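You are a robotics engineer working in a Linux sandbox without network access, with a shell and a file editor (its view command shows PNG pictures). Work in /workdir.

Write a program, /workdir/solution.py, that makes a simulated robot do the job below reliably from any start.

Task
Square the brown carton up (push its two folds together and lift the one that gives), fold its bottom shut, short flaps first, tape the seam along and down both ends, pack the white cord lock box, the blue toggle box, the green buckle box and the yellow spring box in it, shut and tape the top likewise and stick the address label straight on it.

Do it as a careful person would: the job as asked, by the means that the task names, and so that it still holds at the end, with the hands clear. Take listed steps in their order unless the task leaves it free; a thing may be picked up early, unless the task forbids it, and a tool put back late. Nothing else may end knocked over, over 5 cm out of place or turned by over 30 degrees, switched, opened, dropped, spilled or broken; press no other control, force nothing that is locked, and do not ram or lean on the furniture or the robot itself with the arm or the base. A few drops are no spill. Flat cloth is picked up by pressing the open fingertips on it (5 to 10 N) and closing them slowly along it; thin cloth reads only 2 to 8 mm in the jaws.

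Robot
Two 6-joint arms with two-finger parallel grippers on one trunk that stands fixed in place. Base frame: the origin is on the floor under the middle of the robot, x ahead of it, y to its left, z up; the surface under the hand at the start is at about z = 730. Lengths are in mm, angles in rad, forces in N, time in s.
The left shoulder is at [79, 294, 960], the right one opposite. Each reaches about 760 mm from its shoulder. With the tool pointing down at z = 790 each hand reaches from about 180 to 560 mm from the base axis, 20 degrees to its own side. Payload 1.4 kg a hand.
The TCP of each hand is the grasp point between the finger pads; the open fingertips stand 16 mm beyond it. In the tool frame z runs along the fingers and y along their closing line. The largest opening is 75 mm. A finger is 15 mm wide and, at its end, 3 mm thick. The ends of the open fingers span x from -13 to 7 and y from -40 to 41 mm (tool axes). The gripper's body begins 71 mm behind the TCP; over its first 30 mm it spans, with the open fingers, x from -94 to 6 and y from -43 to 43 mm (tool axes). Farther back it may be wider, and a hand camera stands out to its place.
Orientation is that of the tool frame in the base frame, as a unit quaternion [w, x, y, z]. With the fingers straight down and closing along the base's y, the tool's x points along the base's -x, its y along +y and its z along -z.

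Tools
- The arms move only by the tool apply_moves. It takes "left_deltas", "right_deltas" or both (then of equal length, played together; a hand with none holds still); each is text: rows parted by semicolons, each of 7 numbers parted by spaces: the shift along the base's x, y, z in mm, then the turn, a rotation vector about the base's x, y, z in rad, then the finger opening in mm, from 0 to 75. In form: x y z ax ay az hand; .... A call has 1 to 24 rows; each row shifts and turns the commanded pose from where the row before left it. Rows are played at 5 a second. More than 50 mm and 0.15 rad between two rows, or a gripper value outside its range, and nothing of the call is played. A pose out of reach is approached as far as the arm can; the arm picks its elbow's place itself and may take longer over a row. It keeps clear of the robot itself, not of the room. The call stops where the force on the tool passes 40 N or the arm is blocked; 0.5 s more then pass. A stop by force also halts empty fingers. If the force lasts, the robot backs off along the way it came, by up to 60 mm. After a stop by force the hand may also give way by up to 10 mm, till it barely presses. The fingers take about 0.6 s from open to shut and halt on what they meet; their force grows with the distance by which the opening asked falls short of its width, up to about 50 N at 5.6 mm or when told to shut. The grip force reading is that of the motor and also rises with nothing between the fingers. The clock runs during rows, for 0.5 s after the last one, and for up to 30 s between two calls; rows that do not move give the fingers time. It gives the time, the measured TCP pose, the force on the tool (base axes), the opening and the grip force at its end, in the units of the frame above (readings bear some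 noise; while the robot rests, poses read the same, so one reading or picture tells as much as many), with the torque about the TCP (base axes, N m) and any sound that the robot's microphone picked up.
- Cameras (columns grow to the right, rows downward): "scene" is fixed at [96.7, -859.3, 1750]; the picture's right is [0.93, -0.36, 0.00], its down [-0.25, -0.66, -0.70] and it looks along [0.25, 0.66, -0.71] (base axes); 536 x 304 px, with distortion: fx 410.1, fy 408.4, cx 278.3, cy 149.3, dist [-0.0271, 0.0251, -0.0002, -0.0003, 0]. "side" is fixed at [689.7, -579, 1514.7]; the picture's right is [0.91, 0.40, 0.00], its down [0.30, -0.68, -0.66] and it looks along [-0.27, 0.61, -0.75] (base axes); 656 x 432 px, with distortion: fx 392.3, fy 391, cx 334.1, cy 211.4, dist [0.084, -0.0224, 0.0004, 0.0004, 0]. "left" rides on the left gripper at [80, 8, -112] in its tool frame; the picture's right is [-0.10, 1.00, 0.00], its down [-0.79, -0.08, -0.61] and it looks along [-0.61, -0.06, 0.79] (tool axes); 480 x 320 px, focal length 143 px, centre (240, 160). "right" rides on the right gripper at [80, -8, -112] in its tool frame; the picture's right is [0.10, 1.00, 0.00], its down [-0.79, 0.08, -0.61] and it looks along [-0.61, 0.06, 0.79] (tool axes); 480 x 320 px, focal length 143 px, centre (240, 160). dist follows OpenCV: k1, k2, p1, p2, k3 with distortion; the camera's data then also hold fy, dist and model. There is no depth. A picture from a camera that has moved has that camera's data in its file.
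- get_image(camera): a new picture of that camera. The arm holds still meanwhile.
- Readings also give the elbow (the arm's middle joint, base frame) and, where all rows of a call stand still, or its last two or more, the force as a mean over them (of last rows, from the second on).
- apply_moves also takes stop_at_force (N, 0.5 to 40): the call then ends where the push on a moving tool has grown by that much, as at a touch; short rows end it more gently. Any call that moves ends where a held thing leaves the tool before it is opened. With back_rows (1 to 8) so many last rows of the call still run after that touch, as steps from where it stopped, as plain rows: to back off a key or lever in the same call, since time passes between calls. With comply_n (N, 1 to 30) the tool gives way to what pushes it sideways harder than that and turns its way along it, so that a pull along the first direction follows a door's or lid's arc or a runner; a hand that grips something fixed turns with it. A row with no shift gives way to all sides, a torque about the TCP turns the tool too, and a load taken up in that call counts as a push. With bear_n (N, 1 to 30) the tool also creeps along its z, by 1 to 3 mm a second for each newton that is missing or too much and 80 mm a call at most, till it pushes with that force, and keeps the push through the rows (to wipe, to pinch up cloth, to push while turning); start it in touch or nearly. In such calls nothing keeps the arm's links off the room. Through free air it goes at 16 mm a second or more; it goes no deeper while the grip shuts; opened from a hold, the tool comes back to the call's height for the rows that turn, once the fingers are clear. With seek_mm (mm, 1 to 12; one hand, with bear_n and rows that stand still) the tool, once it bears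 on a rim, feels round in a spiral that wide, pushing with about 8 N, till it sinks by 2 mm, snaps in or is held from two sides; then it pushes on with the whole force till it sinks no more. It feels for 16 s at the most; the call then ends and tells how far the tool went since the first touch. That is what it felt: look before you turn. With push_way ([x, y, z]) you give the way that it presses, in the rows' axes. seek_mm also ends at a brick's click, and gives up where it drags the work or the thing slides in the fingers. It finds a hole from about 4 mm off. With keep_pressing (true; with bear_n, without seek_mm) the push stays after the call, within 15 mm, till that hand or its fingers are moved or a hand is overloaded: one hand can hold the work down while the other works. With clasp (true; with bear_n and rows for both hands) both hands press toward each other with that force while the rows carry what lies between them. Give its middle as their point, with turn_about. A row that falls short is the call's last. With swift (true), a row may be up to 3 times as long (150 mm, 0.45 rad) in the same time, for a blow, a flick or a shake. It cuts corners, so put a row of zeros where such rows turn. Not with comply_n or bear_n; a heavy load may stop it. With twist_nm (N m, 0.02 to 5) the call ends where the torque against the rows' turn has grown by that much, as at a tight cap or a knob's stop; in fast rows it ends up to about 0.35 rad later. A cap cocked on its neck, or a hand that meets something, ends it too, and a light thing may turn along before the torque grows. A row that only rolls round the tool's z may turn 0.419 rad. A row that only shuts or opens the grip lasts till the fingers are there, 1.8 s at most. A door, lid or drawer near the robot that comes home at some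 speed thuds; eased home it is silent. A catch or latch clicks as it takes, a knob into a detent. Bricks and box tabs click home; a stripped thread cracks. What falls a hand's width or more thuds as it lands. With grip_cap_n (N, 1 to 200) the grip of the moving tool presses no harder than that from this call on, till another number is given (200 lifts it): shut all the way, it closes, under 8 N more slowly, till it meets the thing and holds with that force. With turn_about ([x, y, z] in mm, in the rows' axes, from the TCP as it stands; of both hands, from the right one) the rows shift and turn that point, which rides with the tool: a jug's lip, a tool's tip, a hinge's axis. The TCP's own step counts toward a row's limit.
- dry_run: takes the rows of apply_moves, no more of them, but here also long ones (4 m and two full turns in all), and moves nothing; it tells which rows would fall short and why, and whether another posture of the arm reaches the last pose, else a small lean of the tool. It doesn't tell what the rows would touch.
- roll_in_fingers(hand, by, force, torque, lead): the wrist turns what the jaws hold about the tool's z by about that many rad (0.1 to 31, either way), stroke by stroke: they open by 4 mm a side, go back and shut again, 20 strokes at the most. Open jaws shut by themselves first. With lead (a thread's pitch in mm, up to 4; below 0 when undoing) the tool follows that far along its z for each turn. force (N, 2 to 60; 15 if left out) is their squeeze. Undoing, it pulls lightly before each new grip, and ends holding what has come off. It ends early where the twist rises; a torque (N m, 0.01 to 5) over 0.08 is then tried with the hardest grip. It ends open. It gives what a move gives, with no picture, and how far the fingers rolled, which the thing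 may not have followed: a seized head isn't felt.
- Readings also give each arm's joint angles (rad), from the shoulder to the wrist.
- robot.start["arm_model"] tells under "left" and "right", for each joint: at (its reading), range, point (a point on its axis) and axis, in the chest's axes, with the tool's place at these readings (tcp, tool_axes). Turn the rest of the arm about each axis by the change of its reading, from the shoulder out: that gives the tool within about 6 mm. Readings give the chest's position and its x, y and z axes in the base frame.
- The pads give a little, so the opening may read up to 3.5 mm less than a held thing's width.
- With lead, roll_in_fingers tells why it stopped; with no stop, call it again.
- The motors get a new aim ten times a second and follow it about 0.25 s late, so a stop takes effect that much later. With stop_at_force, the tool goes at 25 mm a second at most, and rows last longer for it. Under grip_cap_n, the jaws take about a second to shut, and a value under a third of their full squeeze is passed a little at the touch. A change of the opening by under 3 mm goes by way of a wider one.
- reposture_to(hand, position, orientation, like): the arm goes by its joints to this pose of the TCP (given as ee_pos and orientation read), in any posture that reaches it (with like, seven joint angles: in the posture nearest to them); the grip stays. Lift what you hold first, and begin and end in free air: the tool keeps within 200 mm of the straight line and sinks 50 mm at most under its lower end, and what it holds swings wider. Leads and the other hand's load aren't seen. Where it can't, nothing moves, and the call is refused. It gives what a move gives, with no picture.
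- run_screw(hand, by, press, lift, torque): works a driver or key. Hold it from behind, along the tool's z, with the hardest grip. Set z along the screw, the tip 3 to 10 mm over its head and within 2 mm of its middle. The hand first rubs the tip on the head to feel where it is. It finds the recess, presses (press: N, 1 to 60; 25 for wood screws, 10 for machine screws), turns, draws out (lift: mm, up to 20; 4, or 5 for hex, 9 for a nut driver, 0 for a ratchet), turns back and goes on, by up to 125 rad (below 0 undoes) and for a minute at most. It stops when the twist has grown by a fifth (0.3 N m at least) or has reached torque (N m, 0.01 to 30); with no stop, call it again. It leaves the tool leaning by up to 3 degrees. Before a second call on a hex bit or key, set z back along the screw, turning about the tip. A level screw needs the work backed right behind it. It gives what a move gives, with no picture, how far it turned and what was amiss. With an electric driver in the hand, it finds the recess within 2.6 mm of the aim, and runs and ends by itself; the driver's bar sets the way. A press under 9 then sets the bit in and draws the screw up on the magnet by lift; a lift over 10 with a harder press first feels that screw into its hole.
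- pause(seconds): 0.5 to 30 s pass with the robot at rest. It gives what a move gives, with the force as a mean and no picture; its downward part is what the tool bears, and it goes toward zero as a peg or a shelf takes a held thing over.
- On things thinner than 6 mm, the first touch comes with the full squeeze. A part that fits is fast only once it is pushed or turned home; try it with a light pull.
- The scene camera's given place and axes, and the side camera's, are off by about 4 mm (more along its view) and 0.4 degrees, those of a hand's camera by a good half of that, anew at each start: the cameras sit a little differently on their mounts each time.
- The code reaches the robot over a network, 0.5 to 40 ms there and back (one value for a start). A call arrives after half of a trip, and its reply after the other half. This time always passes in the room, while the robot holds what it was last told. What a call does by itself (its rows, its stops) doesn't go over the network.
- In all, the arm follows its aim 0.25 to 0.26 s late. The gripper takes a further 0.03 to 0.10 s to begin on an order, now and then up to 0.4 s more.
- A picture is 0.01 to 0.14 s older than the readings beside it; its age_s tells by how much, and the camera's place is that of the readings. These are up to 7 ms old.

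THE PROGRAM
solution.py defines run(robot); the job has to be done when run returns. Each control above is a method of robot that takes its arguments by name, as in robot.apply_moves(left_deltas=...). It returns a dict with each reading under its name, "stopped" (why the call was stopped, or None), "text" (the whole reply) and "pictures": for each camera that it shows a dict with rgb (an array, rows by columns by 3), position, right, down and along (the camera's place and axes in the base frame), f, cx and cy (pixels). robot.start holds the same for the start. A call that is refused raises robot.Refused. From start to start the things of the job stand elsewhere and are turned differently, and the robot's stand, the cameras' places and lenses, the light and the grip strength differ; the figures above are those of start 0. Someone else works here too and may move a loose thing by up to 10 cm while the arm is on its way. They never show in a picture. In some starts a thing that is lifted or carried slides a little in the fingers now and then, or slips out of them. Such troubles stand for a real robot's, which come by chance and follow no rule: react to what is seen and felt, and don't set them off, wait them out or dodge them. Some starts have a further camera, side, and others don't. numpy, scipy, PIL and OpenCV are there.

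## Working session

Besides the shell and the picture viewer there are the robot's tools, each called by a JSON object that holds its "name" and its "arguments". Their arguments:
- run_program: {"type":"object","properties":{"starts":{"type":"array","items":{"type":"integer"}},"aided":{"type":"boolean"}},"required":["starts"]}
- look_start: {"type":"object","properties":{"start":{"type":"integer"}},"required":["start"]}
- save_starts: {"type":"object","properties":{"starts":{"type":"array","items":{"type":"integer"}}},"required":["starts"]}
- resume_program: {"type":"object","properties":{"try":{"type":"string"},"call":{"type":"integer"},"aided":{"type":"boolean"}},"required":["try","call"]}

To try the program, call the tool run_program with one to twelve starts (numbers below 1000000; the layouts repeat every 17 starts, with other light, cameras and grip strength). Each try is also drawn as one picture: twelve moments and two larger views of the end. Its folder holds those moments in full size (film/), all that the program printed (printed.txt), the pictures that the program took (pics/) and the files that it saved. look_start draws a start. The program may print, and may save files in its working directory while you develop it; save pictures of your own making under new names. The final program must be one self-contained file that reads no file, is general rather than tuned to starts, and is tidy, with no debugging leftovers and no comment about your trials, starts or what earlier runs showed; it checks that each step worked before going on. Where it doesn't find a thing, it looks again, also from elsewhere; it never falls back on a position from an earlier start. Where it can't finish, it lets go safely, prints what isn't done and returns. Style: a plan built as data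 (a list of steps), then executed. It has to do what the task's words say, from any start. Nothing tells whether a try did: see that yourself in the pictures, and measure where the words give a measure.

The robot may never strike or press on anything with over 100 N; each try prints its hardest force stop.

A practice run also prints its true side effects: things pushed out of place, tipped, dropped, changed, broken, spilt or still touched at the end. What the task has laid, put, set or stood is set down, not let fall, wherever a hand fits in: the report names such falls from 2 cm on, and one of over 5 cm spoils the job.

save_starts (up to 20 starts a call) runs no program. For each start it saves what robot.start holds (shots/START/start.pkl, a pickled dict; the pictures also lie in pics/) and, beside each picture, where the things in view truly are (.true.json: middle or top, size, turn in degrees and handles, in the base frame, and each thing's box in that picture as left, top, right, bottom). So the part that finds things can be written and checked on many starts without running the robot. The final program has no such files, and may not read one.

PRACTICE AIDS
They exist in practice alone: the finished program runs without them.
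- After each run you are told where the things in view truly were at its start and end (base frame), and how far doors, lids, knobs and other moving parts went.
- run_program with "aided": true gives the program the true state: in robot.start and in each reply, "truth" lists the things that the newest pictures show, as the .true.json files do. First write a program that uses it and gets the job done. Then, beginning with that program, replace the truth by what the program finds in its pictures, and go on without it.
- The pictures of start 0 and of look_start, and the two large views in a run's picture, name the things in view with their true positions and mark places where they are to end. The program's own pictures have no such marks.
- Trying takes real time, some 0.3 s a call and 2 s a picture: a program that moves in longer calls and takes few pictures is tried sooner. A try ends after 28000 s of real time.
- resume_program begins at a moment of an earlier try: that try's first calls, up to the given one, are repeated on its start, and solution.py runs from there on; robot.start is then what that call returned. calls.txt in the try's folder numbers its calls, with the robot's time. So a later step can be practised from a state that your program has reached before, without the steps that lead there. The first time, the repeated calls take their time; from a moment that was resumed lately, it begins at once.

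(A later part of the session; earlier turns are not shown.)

```bash
cd /workdir && cat src/f_holds.py
```

```text
# ---------------------------------------------------------------------------
# Choosing hand poses. Nothing moves here, so work places can be tried out in thought.
# ---------------------------------------------------------------------------

Choice = collections.namedtuple("Choice", "merit poses hand gap")

AT_TIP = shift(3, 0, -TIP)                  # puts the middle of the fingertips at a frame's origin
OWN_END = {"left": 0, "right": 2}           # the short side of the carton that a hand works at
SHORT_FOLD = (-20, 0, 30, 60, 95, 125, 145, 160)
ON_STACK = 95                               # a short flap lies on the boxes
LONG_FOLD = (-14, 0, 15, 30, 45, 60, 75, 90)
SHORT_PUSH, LONG_PUSH, HOLD_PUSH = 4.5, 8, 19    # to fold a flap, and to hold flaps down
AMPLE = 18                                  # merit that needs no bettering
ROLL_DOWN = 0.25                            # the share of a tumble that is made on the table
BRINK = 12                                  # things are kept this far from the table's edge
TAPING_GRIP = shift(-54, -17, -4) @ pointing(0, 0, 180)
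HOVER = shift(z=-60)                        # from a grip back to where the hand waits
BOX_GAP, GUN_GAP, LABEL_GAP = 60, 60, 40    # openings beside these things

# Angle of the short walls and push between the folds, as the flat carton opens.
OPENING = ((0, 7), (6, 10), (6, 16), (7, 22), (9, 26), (13, 26), (19, 20), (30, 11), (45, 7), (60, 5), (74, 4))
STOP_GAP = 7                                # the left fingers stand this far from their fold
OVERBEND = (100, 115, 128, 140)

# Along the seam and layer of each box. They are stacked under the right short flap, which
# can then be held down on them, and leave the left one room to be creased right in.
SLOTS = ((-50, 0), (15, 0), (-58, 1), (2, 1))
LABEL_ASIDE = 32                            # from the seam to the label's middle
LABEL_THIRD = 38

# The roller's way: along the seam, above the top, and how far the gun's head swings back.
REACH = END + ROLLER_RADIUS
STROKE = {"over": (-REACH - 25, 25, -3), "before": (-REACH - 20, -52, -3),
          "start": (-REACH, -52, -3), "rise": (-REACH, -8, 0),
          "on": (-HALF_LENGTH + 8, ROLLER_RADIUS, 0), "tacked": (-35, ROLLER_RADIUS, 0),
          "off": (HALF_LENGTH - 12, ROLLER_RADIUS, -10), "cut": (REACH + 1, -6, -24)}


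def touching(poses, normal):
    """Poses whose fingertips' middle is on a surface, moved so that they just touch it."""
    corners = (TIP_CORNERS - TIP_CORNERS.mean(0)) @ np.swapaxes(poses[..., :3, :3], -1, -2)
    return moved(poses, -(corners * normal[..., None, :]).sum(-1).min(-1)[..., None] * normal)


def first_touch(poses, plate, height):
    """The point of the shut fingers that lies deepest in a plate, which faces x and ends at some z."""
    points = carry(inv(plate) @ poses, SHUT_FINGERS)
    deepest = np.where(points[..., 2] < height, points[..., 0], np.inf).argmin(-1)
    return np.take_along_axis(points, deepest[..., None, None], -2)[..., 0, :]


def long_push(carton, side, slope, size):
    return -size * carton.flap(side, np.clip(slope, 25, 90))[:3, 0]


def gun_on(carton, along, above, swing):
    """Pose of the gun with its roller at a place of the stroke."""
    return (carton.pose @ shift(along, 0, TOP + above) @ turn("y", 90 + swing) @ turn("x", -90)
            @ shift(*-ROLLER))


def roller_push(carton, place):
    """The force that makes the tape stick at a place of the stroke."""
    return 5 * carton.pose[:3, 0] * (place in ("start", "rise")) - 6.5 * Z * (place in ("on", "tacked", "off"))


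def tumble_between(carton, goal):
    """The quarter turn about its length, if any, that takes a carton to a goal."""
    return wrap(90 * round(azimuth(carton.pose[2, 1:3]) / 90 - azimuth(goal.pose[2, 1:3]) / 90))


def carton_way(carton, goal):
    """The carton at moments of its way to a goal. From a tumble it lands on an edge and rolls down."""
    tumble, goal = tumble_between(carton, goal), rested(goal)
    landing = goal.at(goal.pose @ turn("x", -ROLL_DOWN * tumble))
    edge = landing.points()[:, 2].argmin()
    landing = rested(landing.at(moved(landing.pose, goal.points()[edge] - landing.points()[edge])))
    aloft = (1 - ROLL_DOWN) * tumble
    way = [carton.at(blend(carton.pose, landing.pose @ turn("x", -aloft), share) @ turn("x", share * aloft))
           for share in np.linspace(0, 1, 5)]
    return [carton] + [rested(moment, 16 if tumble else 5) for moment in way] + [landing, goal]


def clasped_walls(hand, way):
    """The wall that faces a hand, at each moment of the carton's way.

    The frame is at the point from which the carton hangs as it is to land. It lies a little to one side,
    so that the squeeze keeps the carton from going back toward flat.
    """
    side = max(range(4), key=lambda side: -SIGN[hand] * way[3].wall(side)[1, 0])
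    pivot = point_of(inv(way[-1].wall(side)), *way[-1].balance_point() + 14 * Z)
    aside = np.clip(0.4 * way[0].skew + (5 if way[0].ends[0] == "bottom" else -5), -15, 15) * cos(180 * side)
    return np.array([moment.wall(side) for moment in way]) @ shift(0, *np.clip(pivot[1:], -24, 24) + (aside, 0))


def sliding_way(thing, goal):
    return [thing.at(blend(thing.pose, goal.pose, share)) for share in np.linspace(0, 1, 4)]


def bed_of(carton):
    """Frame on the table under the left fold of the lying carton, x along it."""
    return spot(*point_of(carton.wall(3), y=HALF_LENGTH)[:2], TABLE, yaw_of(carton.pose))


def right_fold(angle):
    """The fold that gives, in the frame of bed_of."""
    radius = 2 * HALF_WIDTH + 5 * sin(angle)
    return shift(-2 * HALF_LENGTH - CARD * sin(angle) - radius * cos(angle), 0, radius * sin(angle) + CARD)


def box_grips(offsets, leans, tilts):
    """Tool poses in a box's frame, across its width, and how awkward each is."""
    end, offset, lean, tilt = combinations((0, 180), offsets, leans, tilts)
    grips = (turn("z", end) @ shift(offset, 0, 2 - abs(tilt) / 3) @ turn("x", tilt) @ pointing(180, lean)
             @ shift(z=abs(lean) / 5) @ AT_TIP)
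    return grips, abs(lean) / 6 + abs(tilt)


def lifting_grips(name, thing):
    """Tool poses in the frame of a box or the gun, from the side that is up, and how awkward each is."""
    face = FACES[(thing.pose @ FACES)[:, 2, 2].argmax()]
    if name == "gun":
        along, end, lean = combinations((-54, -62, -70), (0, 180), range(-10, 41, 10))
        return (shift(along, -17) @ face @ shift(z=-4 * abs(face[2, 2])) @ pointing(0, lean, end),
                abs(lean) / 3 - along / 3)
    offsets, tilts = ((0,), (0,)) if thing.askew() else ((0, 15), range(-16, 17, 8))
    grips, cost = box_grips(offsets, range(-20, 51, 10), tilts)
    return face @ shift(z=abs(face[:3, 2]) @ BOX_HALF - BOX_HALF[2]) @ grips, cost


def righting(thing, way):
    """A thing after at most a quarter turn toward upright, and how it leans, and how high, when let go for that."""
    tilt, axis = tilt_of(thing.pose), unit(np.cross(Z, thing.pose[2, :3]))
    if tilt > 135:
        return thing.at(thing.pose @ turn("x", 90 * way)), turn("x", -18 * way), 18
    whole, lean = (twist(np.r_[0, 0, 0, np.radians(angle) * axis]) for angle in (tilt, -35 * (tilt > 45)))
    return thing.at(thing.pose @ whole), lean, 9 * (tilt > 45)


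class Planner(Mover):
    def choose(self, hand, poses, gap, cost=0, **conditions):
        merit = self.merit(hand, poses, gap, **conditions)
        best = np.argmax(merit - cost - 50 * (merit <= 0) + self.whim * self.random.random(len(merit)))
        return Choice(merit[best], poses[best], hand, gap)

    def on_carton(self, hand, poses, gap, cost, states, **conditions):
        """The best of poses that touch the carton, which is in given states meanwhile."""
        return self.choose(hand, poses, gap, cost, near=[[state] for state in states],
                           skip=("carton",), **conditions)

    def pick_poses(self, hand, name, grips, gap, cost=0, places=None):
        """A hand over and at a thing, with the same grip at each of some places."""
        places = places or [self.things[name]]
        poses = [place.pose @ grips @ back for place in places for back in (HOVER, np.eye(4))]
        return self.choose(hand, np.stack(poses, 1), gap, cost, skip=(name, "table"),
                           near=[[self.things["table"], place.solid()] for place in places for _ in range(2)], margin=5)

    def drag_poses(self, hand, name, way, at, directions=range(-90, 91, 15), rolls=(0, 90, -90), gap=0, **conditions):
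        """The fingertips at a point of a thing, all along its way over the table."""
        direction, lean, roll = combinations(directions, (10, 25, 35, 45, 55), rolls)
        tips = np.array([point_of(moment.pose, *at) for moment in way])
        tips = np.vstack([tips[0] + 45 * Z, tips, tips[-1] + 45 * Z])
        poses = touching(shift(*tips.T) @ pointing(direction, lean, roll)[:, None] @ AT_TIP, Z)
        return self.choose(hand, poses, gap, lean / 4, skip=(name, "table"), margin=3,
                           near=[[moment, self.things["table"]] for moment in way[:1] + way], **conditions)

    def sliding_poses(self, way):
        """Both hands on the flat carton, as far apart as they can well be."""
        beside = None
        for hand in HANDS:
            options = []
            for along, across in ((130, 0), (130, 80), (130, -80), (60, 90), (60, -90)):
                options.append(self.drag_poses(hand, "carton", way, (-SIGN[hand] * along, 2 * CARD, across), beside=beside))
                if options[-1].merit > AMPLE / 2:
                    break
            choice = max(options, key=operator.attrgetter("merit"))
            yield choice
            beside = self.sweep(hand, choice.poses, 0).reshape(len(choice.poses), -1, 4)

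    def at_folds(self, hand, carton, angles, tools, gap, above=0, slants=turn("x", vec(0, -10, -20, -30))):
        """Tool poses given in the frame of bed_of, with the first of some slants that does well."""
        carton = carton.at(carton.pose @ shift(STOP_GAP))
        poses = np.stack([bed_of(carton) @ shift(*origin(place)) @ slants @ tool for place, tool in tools], 1)
        lowest = carry(poses, TIP_CORNERS)[..., 2].min(-1)
        poses = moved(poses, np.maximum(TABLE + above - lowest, 0)[..., None] * Z)
        return self.choose(hand, poses, gap, 7 * np.arange(len(slants)), skip=("carton", "table"),
                           near=[[carton.opened(max(angle, 2)), self.things["table"]] for angle in angles])

    def stop_poses(self, carton, angles):
        """The left fingers over and on the table beside the left fold, as the walls rise.

        The flat carton gives most easily if just a corner of them meets it, level with the crease.
        """
        stations = [(45, angles[0])] + [(0, angle) for angle in angles]
        corner = {} if angles[0] else {"slants": turn("z", vec(22, 35, 48))}
        tools = [(shift(6 if corner else 2.5, 0, z), pointing(0, -max(32, angle - 52), 90) @ AT_TIP)
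                 for z, angle in stations]
        return self.at_folds("left", carton, [angle for _, angle in stations], tools, 0, **corner)

    def lift_poses(self, carton):
        """The shut right fingers over, before and against the right fold, as it rises.

        They lean over the carton: it opens only if they bear on the upper edge of the fold.
        """
        angles = [angle for angle, _ in OPENING]
        tools = [(right_fold(angle), pointing(0, -10 - angle / 18, 90)
                  @ shift(0, -3, np.interp(angle, (0, 10, 60), (0, 5, 20))) @ AT_TIP) for angle in angles]
        before = [(moved(tools[0][0], (-22, 0, z)), tools[0][1]) for z in (45, 0)]
        return self.at_folds("right", carton, [0, 0] + angles, before + tools, 0, above=1)

    def hook_poses(self, carton, angles):
        """The open right fingers over, before and astride the right fold."""
        def hook(depth):
            return pointing(0, 22, 90) @ shift(0, OPEN / 2, depth) @ AT_TIP

        tools = ([(moved(right_fold(angles[0]), (-30, 0, z)), hook(20)) for z in (45, 0)]
                 + [(right_fold(angle), hook(22)) for angle in angles]
                 + [(right_fold(angle), hook(28)) for angle in OVERBEND])
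        return self.at_folds("right", carton, [angles[0]] * 2 + [*angles, *OVERBEND], tools, OPEN)

    def squaring_poses(self, carton):
        yield self.lift_poses(carton)
        yield self.stop_poses(carton, (0, OPENING[-1][0]))
        yield self.stop_poses(carton, (22, OVERBEND[0]))
        yield self.hook_poses(carton, (22, 60))

    def packing_poses(self, carton, number, name=None, box=None):
        """The left hand over and at a box, if one is given, and on its way down into the carton."""
        along, layer = SLOTS[number]
        grips, cost = box_grips((14, 26), (0, 8, 16), (0,))
        k, tilt, pitch, across = combinations(range(len(grips)), (0, 6, 12), (10, 25), (0, 10))
        grips, cost = grips[k.astype(int)], cost[k.astype(int)] + tilt / 4 + across / 10
        height = -SHORT_HINGE + CARD / 2 + (2 * layer + 1) * BOX_HALF[2]
        drop = np.maximum(4 + BOX_HALF[1] * sin(tilt), 0 if layer else 11)
        slot = carton.pose @ shift(along, across, height + drop) @ turn("z", 90)
        rise = LONG_HINGE + FLAP + 45 - height
        poses = [moved(slot, share * rise * Z) @ turn("x", tilt) @ turn("y", share ** 2 * pitch) @ grips
                 for share in (1, 0.7, 0.35, 0)]
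        poses = [pose @ inv(grips) @ turn("z", 180 * (grips[:, 0, 0] < 0)) @ grips for pose in poses]
        near = [[carton]] * len(poses)
        if box:
            poses = [box.pose @ grips @ HOVER, box.pose @ grips] + poses
            near = [[self.things["table"], carton]] * 2 + near
        return self.choose("left", np.stack(poses, 1), BOX_GAP + 4, cost, near=near, margin=3,
                           skip=("carton", "table", name))

    def label_poses(self, carton):
        """One hand at the feeder and on the carton with the label, the other pressing it on, and its place there."""
        label, options = self.things["label"], []
        veer, first, lean, roll, facing, side = combinations(range(-30, 31, 15), (44, 52, 60, 68), (62, 68), (90, -90),
                                                             (0, 180), (1, -1))
        taking, laying = (shift(-LABEL_THIRD - 1) @ pointing(veer, angle, roll) @ AT_TIP for angle in (first, lean))
        goals = carton.pose @ shift(0, side * LABEL_ASIDE, TOP + 3) @ turn("z", facing)
        poses = np.stack([label.pose @ shift(x, 0, z) @ taking for x, z in ((-45, 14), (0, 0), (-25, 55))]
                         + [goals @ shift(x, 0, z) @ laying for x, z in ((15, 75), (0, 0), (-55, 12))], 1)
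        for hand in HANDS:
            hold = self.choose(hand, poses, 12, abs(veer) / 2 + (68 - lean) / 2 + 68 - first - side - roll / 90,
                               near=[[self.things["feeder"]]] * 3 + [[carton]] * 3, skip=("carton", "label", "feeder"))
            goal = inv(carton.pose) @ goals[(poses == hold.poses).all((1, 2, 3)).argmax()]
            options.append((hold, hold if hold.merit < -6 else self.press_poses(
                OTHER[hand], carton, [point_of(goal, 5)[:2]], beside=self.sweep(hand, hold.poses[4], 12)), goal))
        return max(options, key=lambda option: min(option[0].merit, option[1].merit))

    def labelling_poses(self, carton):
        return self.label_poses(carton)[:2]

    def clasp_poses(self, hand, way):
        """Shut fingers against a wall: before, all along the carton's way, and after.

        The carton can swivel on the fingertips, so they need to follow only a share of its turn.
        """
        tumble, walls = tumble_between(way[0], way[-1]), clasped_walls(hand, way) @ shift(CARD / 2)
        phase, slant, side, behind = combinations(range(0, 360, 10 if tumble else 20), (20, 29, 38, 50), (-1, 1),
                                                  (0,) if tumble else (0, 0.35, 0.7))
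        rolled = SIGN[hand] * ROLL_DOWN * tumble * np.eye(len(way))[-1]
        swivel = -behind[:, None] * wrap(yaw_of(walls) - yaw_of(walls[3]))
        grips = turn("y", -90) @ turn("z", phase) @ turn("x", side * slant) @ AT_TIP
        poses = touching(walls @ turn("x", rolled) @ turn("z", swivel) @ grips[:, None], walls[:, :3, 0])
        before, after = (moved(poses[:, [k]], 22 * walls[k, :3, 0]) for k in (0, -1))
        return self.on_carton(hand, np.concatenate([before, poses, after], 1), 0,
                              abs(slant - 38) / 4 + 6 * behind, way[:1] + way + way[-1:])

    def straddle_poses(self, carton, **conditions):
        """Open left fingers above and on the two long flaps, ahead of the gun."""
        lean, swing, roll, along = combinations(range(10, 61, 10), range(-45, 46, 9), (0, 180), (45, 70))
        poses = touching(carton.pose @ shift(along, 0, TOP) @ pointing(180 + swing, lean, roll) @ AT_TIP, Z)
        return self.on_carton("left", np.stack([moved(poses, 70 * Z), poses], 1), OPEN,
                              abs(swing) / 3 + abs(lean - 35) / 10 + along / 8,
                              [carton.shut()] * 2, pushes=np.outer((0, -HOLD_PUSH), Z), **conditions)

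    def stroke_poses(self, carton, gun):
        """The right hand's poses along the stroke, for a gun held as given."""
        poses = np.array([gun_on(carton, *place) for place in STROKE.values()]) @ inv(gun.pose)
        pushes = np.array([roller_push(carton, place) for place in STROKE])
        return self.on_carton("right", poses[None], 22, 0, [carton.shut()] * len(poses), held=gun,
                              pushes=pushes, at=point_of(gun.pose, *ROLLER))

    def sweep(self, hand, poses, gap, held=None):
        """All the balls of an arm at some poses."""
        arm = self.arms[hand]
        return arm.balls(arm.solve(poses)[0], gap, held).reshape(-1, 4)

    def taping_poses(self, carton, gun=make_gun().at(inv(TAPING_GRIP))):
        """The stroke, and the hold on both flaps while it starts."""
        stroke = self.stroke_poses(carton, gun)
        yield stroke
        yield self.straddle_poses(carton, beside=self.sweep("right", stroke.poses[[2, 5]], 22, gun) + vec(0, 0, 0, 20))

    def push_poses(self, hand, carton, side):
        """Fingers that push a long flap shut from outside.

        Best they lean over its edge: then they bear down from the start and do not tip the carton.
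        """
        direction, lean, roll = combinations(range(0, 360, 20), (15, 25, 35, 45, 55), range(0, 360, 30))
        flaps = np.array([carton.flap(side, angle) @ shift(CARD / 2) for angle in LONG_FOLD])
        tips = touching(shift(*point_of(flaps, z=60).T) @ pointing(direction, lean, roll)[:, None] @ AT_TIP,
                        flaps[:, :3, 0])
        touch = first_touch(tips, flaps, FLAP)
        poses = moved(tips, -touch[..., :1] * flaps[:, :3, 0] - touch[:, 1:2, 1:2] / 2 * flaps[0, :3, 1])
        cost = self.awkwardness(hand, carton, direction) + abs(touch[:, 1, 0] + 12) / 1.2
        pushes = np.array([long_push(carton, side, angle + 12, (LONG_PUSH + 4) * (angle >= 0)) for angle in LONG_FOLD])
        return self.on_carton(hand, poses, 0, cost,
                              [carton.folded({side: max(angle, 0)}) for angle in LONG_FOLD], pushes=pushes)

    def backing_poses(self, hand, carton, side, **conditions):
        """A fingertip before and against a long wall, just under its crease."""
        direction, lean, roll = combinations(range(0, 360, 20), (15, 25, 35, 45, 55), range(0, 360, 30))
        wall = carton.wall(side) @ shift(CARD / 2, 0, LONG_HINGE - 14)
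        tips = shift(*origin(wall)) @ pointing(direction, lean, roll) @ AT_TIP
        offsets = vec(20, 0)[:, None] * X - first_touch(tips, wall, 14)[:, None] * vec(1, 1, 0)
        poses = moved(tips[:, None], offsets @ wall[:3, :3].T)
        return self.on_carton(hand, poses, 0, self.awkwardness(hand, carton, direction),
                              [carton.folding(4 - side)] * 2, pushes=np.outer((0, -LONG_PUSH), wall[:3, 0]), **conditions)

    def awkwardness(self, hand, carton, direction):
        """A cost for a hand that does not come from its own end of the carton."""
        return abs(wrap(direction + 180 - yaw_of(carton.wall(OWN_END[hand])))) / 15

    def short_flap_poses(self, hand, carton, most=180):
        """A fingertip that folds a short flap in, with the palm between the long flaps."""
        side, angles = OWN_END[hand], np.minimum(SHORT_FOLD, most)
        first, aside, roll = combinations((25, 35, 45), (-12, -6, 0, 6, 12), (90, -90))
        poses = []
        for angle in angles:
            lean = first * np.interp(angle, (0, 95, 150), (1, 0.55, 0.04))
            tool = carton.wall(side) @ turn("x", aside) @ pointing(180, lean, roll)
            across = carton.wall(side)[:3, 1]
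            centring = np.clip(-(tool[:, :3, :3] @ vec(-40, 0, -85)) @ across, -42, 42)
            tool[:, :3, 3] = point_of(carton.flap(side, angle), 4, 0, 55) + centring[:, None] * across
            poses.append(tool @ AT_TIP)
        states = [carton.folded({side: max(angle, 0) if angle < 130 else np.nan}) for angle in angles]
        return self.on_carton(hand, np.stack(poses, 1), 0, abs(aside) / 3 + (45 - first) / 5, states)

    def press_poses(self, hand, carton, places, height=TOP, **conditions):
        """A fingertip above and on the top, at one of some places (along, across)."""
        direction, lean, roll, k = combinations(range(0, 360, 30), (10, 25, 40, 52), range(0, 360, 45),
                                                range(len(places)))
        along, across = np.array(places, float)[k.astype(int)].T
        poses = touching(carton.pose @ shift(along, across, height) @ pointing(direction, lean, roll) @ AT_TIP, Z)
        return self.on_carton(hand, np.stack([moved(poses, 50 * Z), poses], 1), 0, k,
                              [carton] * 2, pushes=np.outer((0, -15), Z), **conditions)

    def long_flap_poses(self, carton, side, packed=False):
        """The hand that pushes a long flap shut, its poses, and those of the other hand.

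        The other hand backs the opposite wall or, on the boxes, holds the short flap down.
        """
        options = []
        for hand in ("left",) if packed else ("right", "left")[::int(sin(90 * side))]:
            push = self.push_poses(hand, carton, side)
            beside = self.sweep(hand, push.poses[[1, -1]], 0)
            if packed:
                hold = self.press_poses("right", carton.folded({2: ON_STACK}).folding(side),
                                        [(-62, -across * sin(90 * side)) for across in (26, 38)],
                                        SHORT_HINGE - 8, beside=beside)
            else:
                hold = self.backing_poses(OTHER[hand], carton, 4 - side, beside=beside)
            options.append((hand, push, hold))
            if min(push.merit, hold.merit) > AMPLE:
                break
        return max(options, key=lambda option: min(option[1].merit, option[2].merit))

    def folding_poses(self, carton, packed):
        """All that it still takes to shut the upper flaps."""
        if carton.flaps[0, SHORT_SIDES].min() < FOLDED:
            carton = carton.folded(dict.fromkeys(range(4), 0))
            yield self.short_flap_poses("left", carton)
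            yield self.short_flap_poses("right", carton, ON_STACK if packed else 180)
        if carton.flaps[0, FAR] < FOLDED:
            yield from self.long_flap_poses(carton.folded({0: 90, 2: 90}), FAR, packed)[1:]
        if carton.flaps[0, NEAR] < FOLDED:
            yield from self.long_flap_poses(carton.folded({0: 90, 2: 90, FAR: 53}), NEAR)[1:]

    def filling_poses(self, carton):
        """All that packing the carton and shutting it on the boxes takes."""
        for number in range(len(BOXES) - 1):
            yield self.packing_poses(carton, number)
        yield from self.folding_poses(carton, True)

    def turning_poses(self, carton, motion):
        """A clasp that gives the carton a turn in its own frame."""
        for hand in HANDS:
            yield self.clasp_poses(hand, carton_way(carton, carton.at(carton.pose @ motion)))

    def footing(self, thing, skip, room=0):
        """What a thing on the table has to spare (mm) from the edge and, beyond some room, from the others."""
        inside = (TABLE_HALF - abs(carry(inv(self.things["table"].pose), thing.feet())[:, :2])).min()
        return min(inside - BRINK, block_distance(thing.points(), self.obstacles(skip + ("table",))).min() - 8 - room)

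    def best_place(self, places, needs, least=0):
        """The first of some places where all needs are amply met, or else the best."""
        best, most = None, least
        for count, place in enumerate(itertools.islice(places, 60 if least else 500)):
            merit = np.inf
            for choice in needs(place):
                merit = min(merit, choice.merit)
                if merit <= most:
                    break
            if merit > most:
                best, most = place, merit
            if best and most > AMPLE * (1 - count / 70):
                break
        return best

    def free_places(self, name, thing, ideal, yaws, spread=(180, 270), room=0):
        """A thing at free places of the table, those near an ideal (x, y, yaw) first."""
        level = inv(spot(*origin(thing.pose)[:2], 0, yaw_of(thing.pose))) @ rested(thing).pose
        x, y, yaw = combinations(range(-spread[0], spread[0] + 1, 30), range(-spread[1], spread[1] + 1, 45), yaws)
        poses = (spot(ideal[0] + x, ideal[1] + y, 0, yaw) @ level)[
            np.argsort(norm(np.c_[x, 0.6 * y, 3 * (yaw - ideal[2])], axis=1))]
        on_table = (abs(origin(inv(self.things["table"].pose) @ poses)[:, :2]) < TABLE_HALF).all(1)
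        for place in map(thing.at, poses[on_table & (block_distance(origin(poses), self.obstacles((name, "table"))) > 40)]):
            if self.footing(place, (name,), room) > 0:
                yield place
```

```bash
cd /workdir && cat src/d_motion.py; cat dev.py; cat tools/fake.py
```

```text
# ---------------------------------------------------------------------------
# Moving the arms
# ---------------------------------------------------------------------------

FAST, STEADY, SLOW = 38, 16, 8              # mm a row
ROOM = 22                                   # clearance on the way
LEVERS = vec(400, 400, 350, 260, 220, 160)  # mm a radian, to weigh the joints


class Mover:
    """The robot together with what it knows of the things around it."""

    def __init__(self, robot):
        self.robot, self.things = robot, {}
        self.arms = {hand: Arm(hand) for hand in HANDS}
        self.ignored = ()                   # things that planning takes as cleared away
        self.unknown = []                   # cuboids in which things may stand that are not yet found
        self.slipped = None                 # the hand from which a thing has just slipped
        self.whim = 0                       # how far choices of poses may stray from the best
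        self.random = np.random.default_rng(0)
        self.note(robot.start)
        for hand in HANDS:
            self.restart(hand)

    def note(self, reply):
        self.reply = {key: value for key, value in reply.items() if key != "pictures"}
        for hand, arm in self.arms.items():
            arm.reading = np.delete(np.array(reply[hand + "_joint angles"], float), 2)

    def opening(self, hand):
        return float(self.reply[hand + "_finger_gap"])

    def read_pose(self, hand):
        pose = shift(*self.reply[hand + "_ee_pos"])
        pose[:3, :3] = Rotation.from_quat(np.roll(self.reply[hand + "_orientation"], -1)).as_matrix()
        return pose

    def restart(self, hand):
        """Go on from where the arm has come to rest."""
        arm = self.arms[hand]
        arm.command, arm.sure, arm.lead = self.read_pose(hand), False, np.zeros(6)
        arm.aim = Aim(None, arm.aim.gap)
        arm.aim = Aim(arm.pose(), arm.aim.gap)

    def anchor(self, hand):
        """Make the robot's commanded pose equal to the one kept here."""
        arm = self.arms[hand]
        quaternion = np.roll(Rotation.from_matrix(arm.command[:3, :3]).as_quat(), 1)
        try:
            self.note(self.robot.reposture_to(hand=hand, position=origin(arm.command).tolist(),
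                                              orientation=quaternion.tolist(),
                                              like=list(self.reply[hand + "_joint angles"])))
            arm.sure = not self.reply["stopped"]
        except self.robot.Refused:
            arm.sure = False

    def wait(self, seconds):
        self.note(self.robot.pause(seconds=seconds))

    def rows_to(self, orders):
        """The rows that take the hands to their orders, each with one text for each hand."""
        changes = []
        for hand, order in orders.items():
            before, self.arms[hand].command = self.arms[hand].command, order.pose
            changes.append(np.r_[origin(order.pose - before), rotation_vector(order.pose @ inv(before)), order.gap])
        parts = int(max(max(norm(c[:3]) / 49, norm(c[3:6]) / 0.148) for c in changes)) + 1
        return [[" ".join(f"{v:.6f}" for v in (*c[:6] / parts, c[6])) for c in changes]] * parts

    def send(self, orders, **options):
        """Play lists of orders, one list for each hand that moves."""
        steps, rows = [dict(zip(orders, step)) for step in zip(*orders.values())], []
        for step in steps:
            rows += self.rows_to(step)
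            if len(rows) > 20 or step is steps[-1]:
                if not all(np.allclose(order.pose, order.rest) for order in step.values()):
                    rows += self.rows_to({hand: order._replace(pose=order.rest) for hand, order in step.items()})
                self.play(dict(zip(orders, zip(*rows))), options)
                rows = []

    def play(self, rows, options):
        """One call. A hand that pushes on nothing may end a little short."""
        self.note(self.robot.apply_moves(**{hand + "_deltas": "; ".join(rows[hand]) for hand in rows}, **options))
        trouble = self.reply["stopped"] and Trouble(f"the arm stopped ({self.reply['stopped']})")
        for hand in rows:
            arm = self.arms[hand]
            if f"({hand} hand): the held thing left" in self.reply["text"]:
                self.slipped = hand
            if "out of reach" in self.reply["text"]:
                if arm.aim.force.any() or apart(arm.command, self.read_pose(hand))[0] > 25:
                    trouble = trouble or NoWay(f"the {hand} arm falls short")
                arm.command, arm.sure = self.read_pose(hand), False
        if trouble:
            for hand in rows:
                self.restart(hand)
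            raise trouble

    def move(self, paths, speed=STEADY, dwell=0, **options):
        """Move the hands in step along straight lines through their lists of aims."""
        orders = {hand: [] for hand in paths}
        for k in range(max(map(len, paths.values()))):
            goals = {hand: self.bearable(hand, aims[min(k, len(aims) - 1)]) for hand, aims in paths.items()}
            rows = max(self.rows_needed(hand, goal, speed) for hand, goal in goals.items())
            for hand, goal in goals.items():
                arm = self.arms[hand]
                start, before = arm.aim, arm.settings(arm.aim)[0]
                for share in np.arange(1, rows + 1) / rows:
                    aim = Aim(blend(start.pose, goal.pose, share), goal.gap,
                              (1 - share) * start.force + share * goal.force, goal.at if goal.force.any() else start.at)
                    reading = arm.settings(aim)[0]
                    arm.lead, before = np.clip(arm.lead + 2 * (reading - before), -DRAG, DRAG), reading
                    orders[hand].append(arm.order(aim))
                arm.aim = goal
        self.send({hand: rows + rows[-1:] * dwell for hand, rows in orders.items()}, **options)

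    def bearable(self, hand, aim):
        """The aim, with no harder a push than the empty hand can give."""
        arm = self.arms[hand]
        return aim if arm.held else aim._replace(force=aim.force * min(arm.strength(aim), 1))

    def rows_needed(self, hand, goal, speed):
        start = self.arms[hand].aim
        distance, angle = apart(start.pose, goal.pose)
        return int(max(distance / speed, angle / (2 + speed / 7), norm(goal.force - start.force) / 2.5)) + 1

    def lag(self, hand):
        """From the working point of a hand to where it is meant to be."""
        arm = self.arms[hand]
        return point_of(arm.aim.pose, *arm.aim.at) - point_of(arm.pose(), *arm.aim.at)

    def settle(self, hand, tolerance=1.0):
        """Trim away what friction has left of the way to the aim. Only in free air."""
        arm = self.arms[hand]
        wanted = arm.settings(arm.aim)[0]
        for _ in range(3):
            if norm(self.lag(hand)) < tolerance:
                return
            miss = wanted - arm.reading
            back = (miss * arm.lead < 0) & (abs(miss) * LEVERS > tolerance / 2)
            arm.lead = np.where(back, 0.7 * DRAG * np.sign(miss), arm.lead + miss)
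            self.send({hand: [arm.order(arm.aim)] * 2})

    def steer(self, hand, aims, trim=np.zeros(3)):
        """Move a hand that bears on a surface, and keep it on its course. Gives the last trim."""
        for aim in aims:
            self.move({hand: [aim._replace(pose=moved(aim.pose, trim))]}, 6, dwell=1)
            miss, normal = self.lag(hand) - trim, unit(aim.force)
            if norm(miss) > 25:
                raise Trouble(f"the {hand} hand has left its course")
            trim = trim + 0.7 * (miss - normal * (miss @ normal))
            self.peek("steer")
        return trim

    def grip(self, hand, gap, **options):
        self.move({hand: [self.arms[hand].aim._replace(gap=gap)]}, dwell=4, **options)

    def nudge(self, offsets, speed=STEADY):
        """Shift the hands, leaving off any push."""
        self.move({hand: [Aim(moved(self.arms[hand].aim.pose, offset), self.arms[hand].aim.gap)]
                   for hand, offset in offsets.items()}, speed)

    # -- Keeping clear -------------------------------------------------------

    def obstacles(self, skip=()):
        return ROBOT_BODY + self.unknown + [b for name, thing in self.things.items()
                                            if name not in skip + self.ignored for b in thing.blocks()]

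    def standing_balls(self, hand):
        arm = self.arms[hand]
        return arm.balls(arm.angles(), self.opening(hand), arm.held)

    def route(self, hand, start, goal, gap):
        """Joint angles from start to goal that keep clear of everything (a lazy road map)."""
        arm, blocks, other = self.arms[hand], self.obstacles(), self.standing_balls(OTHER[hand])

        def room(q):
            balls = arm.balls(q, gap, arm.held)
            to_other = norm(balls[..., None, :3] - other[:, :3], axis=-1) - other[:, 3]
            return balls[..., :3], np.minimum(block_distance(balls[..., :3], blocks),
                                              to_other.min(-1)) - balls[..., 3]

        ends = [room(start), room(goal)]

        def free(q):
            centres, clearance = room(q)
            need = ROOM
            for end_centres, end_clearance in ends:
                need = np.minimum(need, end_clearance - 2 + 0.12 * norm(centres - end_centres, axis=-1))
            return (clearance >= need).all(-1) & (abs(arm.solve(arm.tool(q))[0] - q) < 0.01).all(-1)

        def line(a, b):
            return np.linspace(a, b, int(norm((b - a) * LEVERS) / 15) + 2)

        if free(line(start, goal)).all():
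            return [start, goal]
        for count in (120, 400):
            nodes = self.stepping_stones(hand, start, goal, count)
            nodes = np.vstack([start, goal, nodes[free(nodes)]])
            cost = norm((nodes[:, None] - nodes) * LEVERS, axis=-1)
            cost = cost * (1 + cost / 1000) + 30
            proven = set()
            for _ in range(2 * count):
                before = csgraph.dijkstra(cost, indices=1, return_predecessors=True)[1]
                if before[0] < 0:
                    break
                path = [0]
                while path[-1] != 1:
                    path.append(before[path[-1]])
                for a, b in zip(path, path[1:]):
                    if (a, b) in proven or free(line(nodes[a], nodes[b])).all():
                        proven.add((a, b))
                    else:
                        cost[a, b] = cost[b, a] = 0
                if proven.issuperset(zip(path, path[1:])):
                    return list(nodes[path])
        raise NoWay(f"no free way for the {hand} arm")

    def stepping_stones(self, hand, start, goal, count):
        """Postures near the two ends and above the way between them."""
        arm = self.arms[hand]
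        share = np.clip(self.random.uniform(-0.5, 1.5, (count, 1)), 0, 1)
        size = self.random.uniform(0.1, 1, (count, 1))
        q = start + share * (goal - start) + 0.35 * size ** 2 * self.random.normal(size=(count, 6))
        poses = arm.tool(q) @ shift(z=-self.random.uniform(0, 80, count) * size[:, 0])
        offsets = size * (self.random.normal(size=(count, 3)) * 90 * size + 200 * Z)
        q, spare = arm.solve(moved(poses, offsets))
        return np.clip(q, JOINT_LOW + 0.1, JOINT_HIGH - 0.1)[(spare > -0.6) & (q[:, 2] > 0.7)]

    def travel(self, hand, pose, gap=None):
        """Bring a hand to a pose in free air, round whatever is in the way."""
        arm = self.arms[hand]
        gap = arm.aim.gap if gap is None else gap
        goal, spare = arm.solve(pose)
        if spare < 0:
            raise NoWay(f"the {hand} arm does not reach")
        narrow = min(gap, arm.aim.gap)
        corners = self.route(hand, arm.solve(arm.aim.pose)[0], goal, self.opening(hand) if arm.held else narrow)
        stride = 22 if arm.held else 34
        path = [corners[0]] * 2 * (narrow < arm.aim.gap)
        for a, b in zip(corners, corners[1:]):
            path += list(np.linspace(a, b, int(norm((b - a) * LEVERS) / stride) + 2)[1:])
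        self.move({hand: [Aim(p, narrow) for p in arm.tool(np.array(path))] + [Aim(pose, gap)]}, 50,
                  dwell=2 * (narrow < gap))
        if not arm.sure:
            self.anchor(hand)

    def merit(self, hand, poses, gap, near=(), skip=(), held=None, beside=None, margin=0,
              pushes=None, at=TIP * Z):
        """How well tool poses (candidates, moments) can be taken up, in mm of room to spare.

        near: for each moment, the things that the fingertips work on; the rest of the hand
        only has to miss those, by the margin. beside: balls of the other arm. pushes: for each
        moment, the force to exert at a point of the tool. Above 0 a candidate will do.
        """
        arm = self.arms[hand].holding(held)
        q, spare = arm.solve(poses)
        score = np.minimum(120 * (spare.min(-1) - 0.04), 30)
        fit = (score > 0) & (abs(np.diff(q, axis=1)) < 2).all((1, 2))
        score[~fit] -= 100
        if not fit.any():
            return score
        balls = arm.balls(q[fit], gap, held)[..., 1:, :]
        room = (block_distance(balls[..., :3], self.obstacles(skip)) - balls[..., 3]).min((1, 2)) - 4
        if beside is not None:
            room = np.minimum(room, ball_distance(balls, beside).min(-1) - 2)
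        body = balls[..., :BODY_BALLS - 1, :]
        for k, things in enumerate(near):
            blocks = [b for thing in things for b in thing.blocks()]
            gaps = block_distance(body[:, k, :, :3], blocks) - body[:, k, :, 3]
            room = np.minimum(room, np.interp(gaps.min(-1) - margin, (-12, -2, 6), (-80, 19, 30)))
        score[fit] = np.minimum(score[fit], room)
        fit = score > -20
        if pushes is not None and fit.any():
            score[fit] = np.minimum(score[fit], pushing_merit(arm, Aim(poses[fit], gap, pushes, at), beside))
        return score


def pushing_merit(arm, aims, beside):
    """Whether an arm is strong enough, and the robot will accept the commands that lie beyond its poses."""
    balls = arm.balls(arm.settings(aims)[1], aims.gap)[..., len(LINK_BALLS[1]):, :]
    room = (block_distance(balls[..., :3], ROBOT_BODY) - balls[..., 3]).min((1, 2))
    if beside is not None:
        room = np.minimum(room, ball_distance(balls, beside).min(-1) - 12)
    return np.minimum(np.interp(arm.strength(aims).min(-1), (0, 0.45, 1, 1.3), (-15, 0, 19, 30)),
                      np.interp(room, (-40, 0, 12), (-30, 8, 30)))
"""development harness: loads src/*.py into one namespace, counts calls, saves/resumes state"""
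import glob,pickle,sys,time,types,os
sys.path[:0]=['/workdir','/workdir/tools']
S=types.ModuleType('core'); sys.modules['core']=S
for f in sorted(glob.glob(os.environ.get('SRC','/workdir/src')+'/*.py')): exec(compile(open(f).read(),f,'exec'),S.__dict__)
from core import *
import lib0
Thing.core=Thing.falls=(); Thing.shaken=False; Mover.slipped=None
np.set_printoptions(precision=1,suppress=True,linewidth=200)
def log(*a):
    with open('log.txt','a') as f: print(*a,file=f)
class Tap:
    def __init__(s,r,n=0): s.r=r; s.n=n; s.start=r.start; s.Refused=r.Refused; s.truth=r.start.get('truth',[]); s.pics=0; s.t0=time.time(); s.limit=1e9
    def __getattr__(s,k):
        f=getattr(s.r,k)
        def g(**kw):
            if time.time()-s.t0>s.limit: raise Quit('time')
            try: r=f(**kw)
            except s.Refused as e: log('  !! refused',s.n,k,str(e)[:200]); raise
            s.n+=1
            if k=='get_image': s.truth=r.get('truth',[]); s.pics+=1
            else:
                for l in r['text'].split('\n'):
                    if l and not l.startswith(('left_','right_','chest','t:')) and 'joints allow' not in l and 'stops so far' not in l: log('  !!',s.n,l[:200])
            return r
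        return g
class Quit(BaseException): pass
def TT(m): return {t['name'].replace('brown carton ',''):t for t in m.robot.truth}
def true_carton(T):
    o,R,th,fl,e=lib0.carton_from_truth(T); P=np.eye(4); P[:3,:3]=R; P[:3,3]=o+R@vec(-75*cos(th),1.75+75*sin(th),0)
    c=Carton(P,th-90); c.flaps=np.array([[fl.get(k+e,np.nan) for k in 'lbrf'] for e in 'tb'])
    if R[2,2]<-.7: c.pose=P@turn('x',180); c.skew=-c.skew; c.flaps=c.flaps[::-1][:,[0,3,2,1]]
    if abs(R[2,2])>.7 and c.pose[1,0]<0: c.pose=c.pose@turn('z',180); c.flaps=np.roll(c.flaps,2,1)
    return c
def rundir(run,start): return '/workdir/runs/%03d_start%d'%(int(run),int(start))
def slim(v):
    w=copy.copy(v); w.lens={k:x for k,x in v.lens.items() if k!='rgb'}; w.rgb=w.colours=None; w.png=cv2.imencode('.png',np.ascontiguousarray(v.lens['rgb'],np.uint8))[1]; return w
def fat(w,d):
    pass
    w.lens['rgb']=cv2.imdecode(w.png,1) if hasattr(w,'png') else cv2.imread(picfile(d,int(w.file[:3])))[:,:,::-1].copy(); w.rgb=cv2.GaussianBlur(w.lens['rgb'],(0,0),.7); w.colours=w.sort_colours(); return w
def dump(m,file,**more):
    w=copy.copy(m); w.robot=None; w.views={}; w.seen=set(); w.reply={k:v for k,v in m.reply.items() if k not in('arm_model','truth')}
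    pickle.dump(dict(m=w,truth=m.robot.truth,n=m.robot.n,**more),open(file,'wb'))
def look(run,start,n):
    """a logged look: dict with m, views, name, sighting, truth"""
    d=rundir(run,start); o=pickle.load(open(sorted(glob.glob('%s/v%03d*.pk'%(d,int(n))))[0] if str(n).isdigit() else '%s/v%s.pk'%(d,n),'rb')); o['views']=[fat(v,d) for v in o['views']]; o['T']={t['name'].replace('brown carton ',''):t for t in o['truth']}; return o
PP=lambda t:'%.0f,%.0f/%.0f'%(*origin(t.pose)[:2],yaw_of(t.pose))
def cstr(c): return PP(c)+' sk%.0f %s'%(c.skew,c.flaps[0].round())+(' tilt %.0f'%np.degrees(np.arccos(min(1,c.pose[2,2]))) if .05<c.pose[2,2]<.999 else ' lies'*bool(c.lies()))
def tcarton(m):
    try: return true_carton(TT(m))
    except Exception: return None
def gun_truth(m):
    g=TT(m).get('red tape gun'); a=m.arms['right']
    if not g or not a.held or a.held.name!='gun': return None
    c,R=lib0.gun_from_truth(g,(a.pose()@a.held.pose)[:3,:3]); P=shift(*c); P[:3,:3]=R; return P
class Dev(Job):
    SNAP=()
    def view_of(m,name,picture):
        v=super().view_of(name,picture); v.file='%03d_%s'%(m.robot.n,name); return v
    def peek(m,note,name=None,s=None,views=None):
        head='#%d %.0fs %s'%(m.robot.n,m.reply['t'],note)
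        if name is None:
            txt=' '.join('%s%s%s'%(h[0].upper(),-m.lag(h).round(),np.round(m.reply[h+'_wrist_force'])) for h in HANDS)
            if note in m.SNAP:
                m.robot.get_image(camera='side' if 'side' in m.cams else 'scene'); c=tcarton(m); txt+=' true '+cstr(c) if c else ''
                if c and (P:=gun_truth(m)) is not None: P=inv(c.pose)@P; txt+=' roller %s swing %.0f axis %s'%((point_of(P,*ROLLER)-TOP*Z).round(),np.degrees(np.arcsin(-P[0,0])),(P[:3,2]*57.3).round())
            return log(head,txt)
        dump(m,'v%03d%s.pk'%(m.robot.n,name[:3]+note[0]),views=[slim(v) for v in views],name=name,sighting=s)
        if note=='tape': return log(head,(s*10).round())
        t=TT(m).get({'gun':'red tape gun','label':'address label','stuck label':'address label'}.get(getattr(s.thing,'name',name),getattr(s.thing,'name',name)))
        txt='%s %d/%d d%.1f %s '%(name.split()[0],s.found,s.missed,s.doubt,''.join(v.file.split('_')[1][0] for v in views))
        if name=='carton':
            c=tcarton(m); txt+=cstr(s.thing)
            if c: txt+=' err %s %.1f sk%.0f fl%s'%((origin(s.thing.pose)-origin(c.pose)).round(),wrap(yaw_of(s.thing.pose)-yaw_of(c.pose),180),c.skew,c.flaps[0].round())+(' TILT' if .05<c.pose[2,2]<.999 else '')
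        else:
            txt+=PP(s.thing)
            if t: txt+=' err %s %.1f'%((origin(s.thing.pose)-t['centre']).round(),wrap(yaw_of(s.thing.pose)-t['yaw']-90*('label' in t['name']),180))+(' tilt %d'%t['tilt'] if t['tilt'] else '')
        log(head,txt)
    def restart(m,h):
        a=m.arms[h]
        if a.command is not None: log('  !! %d stop %s trail %.0fmm %.0fdeg F%s push %s'%(m.robot.n,h,*apart(a.command,m.read_pose(h)),np.round(m.reply[h+'_wrist_force']),a.aim.force.round()))
        super().restart(h)
    def recover(m):
        try: super().recover()
        except Exception: import traceback; log(traceback.format_exc()); raise
    def put(m,h,pose): log('#%d put'%m.robot.n,m.arms[h].held.name.split()[0],PP(m.arms[h].held.at(pose))); super().put(h,pose)
    def drag(m,n,way,c): log('#%d drag'%m.robot.n,n,PP(way[-1]),[round(x.merit) for x in c]); super().drag(n,way,c)
    def clasp(m,n,way,c): log('#%d clasp'%m.robot.n,PP(way[-1]),[round(x.merit) for x in c]); super().clasp(n,way,c)
def drive(robot,last=99,troubles=3,minutes=60,resume=None,snap=(),first=None):
    """run the plan with logging; resume=(run,start,step)"""
    cv2.setNumThreads(1); Dev.SNAP=snap; k0=0; count=[0]
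    if resume:
        o=pickle.load(open('%s/step%02d.pk'%(rundir(*resume[:2]),resume[2]),'rb')); m=o['m']; m.robot=Tap(robot,o['n']); k0=resume[2]
    else: m=Dev(Tap(robot)); m.cams=list(robot.start['pictures'])
    m.robot.limit=minutes*60
    def say(*a):
        if sys.exc_info()[0] and not issubclass(sys.exc_info()[0],Trouble): import traceback; log(traceback.format_exc())
        log('#%d TROUBLE'%m.robot.n,*a); count[0]+=1
        if count[0]>=troubles: raise Quit('troubles')
    S.print=say
    try:
        if first: first(m)
        for k in range(k0,min(last+1,len(PLAN))):
            log('== %d %s #%d %.0fs real %.0f cpu %.0f'%(k,PLAN[k].what,m.robot.n,m.reply['t'],time.time()-m.robot.t0,time.process_time())); dump(m,'step%02d.pk'%k)
            if not perform(m,PLAN[k]): raise Quit('failed')
        k+=1; dump(m,'step%02d.pk'%k); end='done'
    except Quit as e: end=str(e)
    except Exception:
        import traceback; log(traceback.format_exc()); end=traceback.format_exc()[-300:]
    txt='END step %d %s #%d sim %.0f real %.0f cpu %.0f pics %d'%(k,end,m.robot.n,m.reply['t'],time.time()-m.robot.t0,time.process_time(),m.robot.pics); log(txt); print(txt)

def cam_pose(p):
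    P=shift(*p['position']); P[:3,:3]=np.c_[p['right'],p['down'],p['along']]; return P
COL=np.array([(140,170,200),(170,130,80),(230,140,20),(255,0,0),(255,255,0),(0,200,0),(0,0,255),(255,255,255),(150,150,150),(30,30,30),(150,80,90)],np.uint8)
def draw(v,things,s=1.0,classes=False,reach=3):
    im=cv2.resize((COL[v.colours] if classes else v.lens['rgb'])[:,:,::-1],None,fx=s,fy=s,interpolation=cv2.INTER_CUBIC).copy()
    cv2.drawContours(im,cv2.findContours(cv2.resize(np.isfinite(v.screen).astype(np.uint8),im.shape[1::-1],interpolation=0),cv2.RETR_LIST,cv2.CHAIN_APPROX_NONE)[0],-1,(255,0,255),1)
    for t in things:
        for col,bl in t.looks():
            E=edge_points(bl)[:,0]; mm=v.match(col,bl,getattr(v,'scr',[])+t.solid().blocks(),[],reach); v.rim=mm.expected
            for u in v.project(E[getattr(v,'rim',slice(None))]): cv2.circle(im,tuple(((u+.5)*s-.5).round().astype(int).tolist()),1,(0,0,255),-1)
            for u in v.project(E[mm.index]): cv2.circle(im,tuple(((u+.5)*s-.5).round().astype(int).tolist()),1,(0,255,0),-1)
    return im[::-1,::-1].copy() if v.camera.arm else im
def zoom(v,things,centre,half,classes=False,size=300,reach=3):
    c=v.project(np.array([centre],float))[0]; r=max(12,half*v.focal[0]/((centre-origin(v.pose))@v.pose[:3,2])); s=size/2/r
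    im=draw(v,things,s,classes,reach)
    if v.camera.arm: im=im[::-1,::-1]
    im[[0,-1]]=im[:,[0,-1]]=0; im=cv2.getRectSubPix(np.ascontiguousarray(im),(size,size),tuple(((c+.5)*s).tolist()))
    return im[::-1,::-1].copy() if v.camera.arm else im
def picfile(d,n):
    """the runner's file of the picture taken by call n"""
    calls=[int(l.split()[0]) for l in open(d+'/calls.txt') if 'get_image' in l]; F=sorted((f for f in glob.glob(d+'/pics/*.png') if not os.path.basename(f).startswith('000')),key=lambda f:int(os.path.basename(f).split('_')[0]))
    return F[calls.index(n)-len(calls)]
"""dry test of the job's logic with an ideal robot and ideal sight: fake.py layouts..."""
import sys; sys.path[:0]=['/workdir','/workdir/tools']
import dev; from dev import *
from lay import start,truth
from sv import true,load,ST
def send(m,commands,**o):
    for h,rows in commands.items():
        a=m.arms[h]; a.command=rows[-1][0]; a.reading=a.settings(a.aim)[0]; g=rows[-1].gap
        m.reply[h+'_finger_gap']=g or getattr(m,'width',30)*(not m.reply[h+'_finger_gap']<15)
    m.rows=getattr(m,'rows',0)+len(rows)+2.5
GUNS={3:(480,-380,0),8:(420,-380,0),11:(470,-340,0),14:(570,-340,0),16:(470,-370,0),15:(150,-560,-45)}
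def layout(i):
    f='/tmp/lay%d.pk'%i
    if not os.path.exists(f):
        if i in ST: m,V=load(i); m.take_stock(V[:10]); m.take_stock(V)
        else:
            class R: start=start(i)
            m=Watcher(R); V=m.first_look(); m.take_stock(V)
        G=true(i); G.setdefault('gun',GUNS.get(i))
        for n,t in SMALL_THINGS.items():
            if n not in m.things: print('guess',i,n); g=G[n]; m.record(n,t.at(spot(g[0],g[1],t.pose[2,3],g[2] if n in('gun','label') else wrap(g[2],180))))
        pickle.dump({n:t.pose for n,t in m.things.items()},open(f,'wb'))
    return pickle.load(open(f,'rb'))
P=lambda t:'%d,%d/%d'%(*origin(t.pose)[:2],yaw_of(t.pose))
class Fake(Job):
    send=send; anchor=wait=peek=see_held=track=views_of=lambda *a:0; tape_shows=lambda m:True
    def see(m,n): return m.things[n]
    def confirm(m,n,e=None): m.things[n]=e or m.things[n]; return m.things[n]
    def survey(m):
        K={**SMALL_THINGS,'carton':make_flat_carton(),'table':make_table(),'stand':make_stand()}
        for n,p in m.lay.items():
            if n in K: m.record(n,K[n].at(p))
    def put(m,h,pose):
        t=m.arms[h].held
        if pose is not t.rest: print(' %s>%s'%(t.name[:3],P(t.at(pose))),end='')
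        super().put(h,pose)
    def pick(m,n,c): m.width=HANDLING[n].sizes[abs(c.poses[1][:3,1]@m.things[n].pose[:3,:3]).argmax()]; super().pick(n,c)
    def drag(m,n,way,c): print(' drag-%s>%s'%(n[:3],P(way[-1])),end=''); super().drag(n,way,c)
    def clasp(m,n,way,c): print(' >%s'%P(way[-1]),end=''); super().clasp(n,way,c)
    def reach(m,*c):
        if min(x.merit for x in c)<3: print(' (merit %.0f)'%min(x.merit for x in c),end='')
        super().reach(*c)
def make(i):
    class R: start=start(i); Refused=ZeroDivisionError
    m=Fake(R); m.lay=layout(i); return m
if __name__=='__main__':
    S.TRIES=2
    for i in map(int,sys.argv[1:]):
        m=make(i); t0=time.time(); print('LAYOUT',i,end=':')
        for k in range(len(PLAN)):
            t1=time.time(); print('' if k%5 else ' [%d]'%k,end=''); r=m.robot; m.robot=None; m.views={}; pickle.dump(m,open('/tmp/f%d_%d.pk'%(i,k),'wb')); m.robot=r
            if not perform(m,PLAN[k]): print('FAILED',k); break
            if time.time()-t1>10: print(' {%d: %.0fs}'%(k,time.time()-t1),end='')
        print(' cpu %.0f sim %.0f'%(time.time()-t0,getattr(m,'rows',0)/5),flush=True)
```

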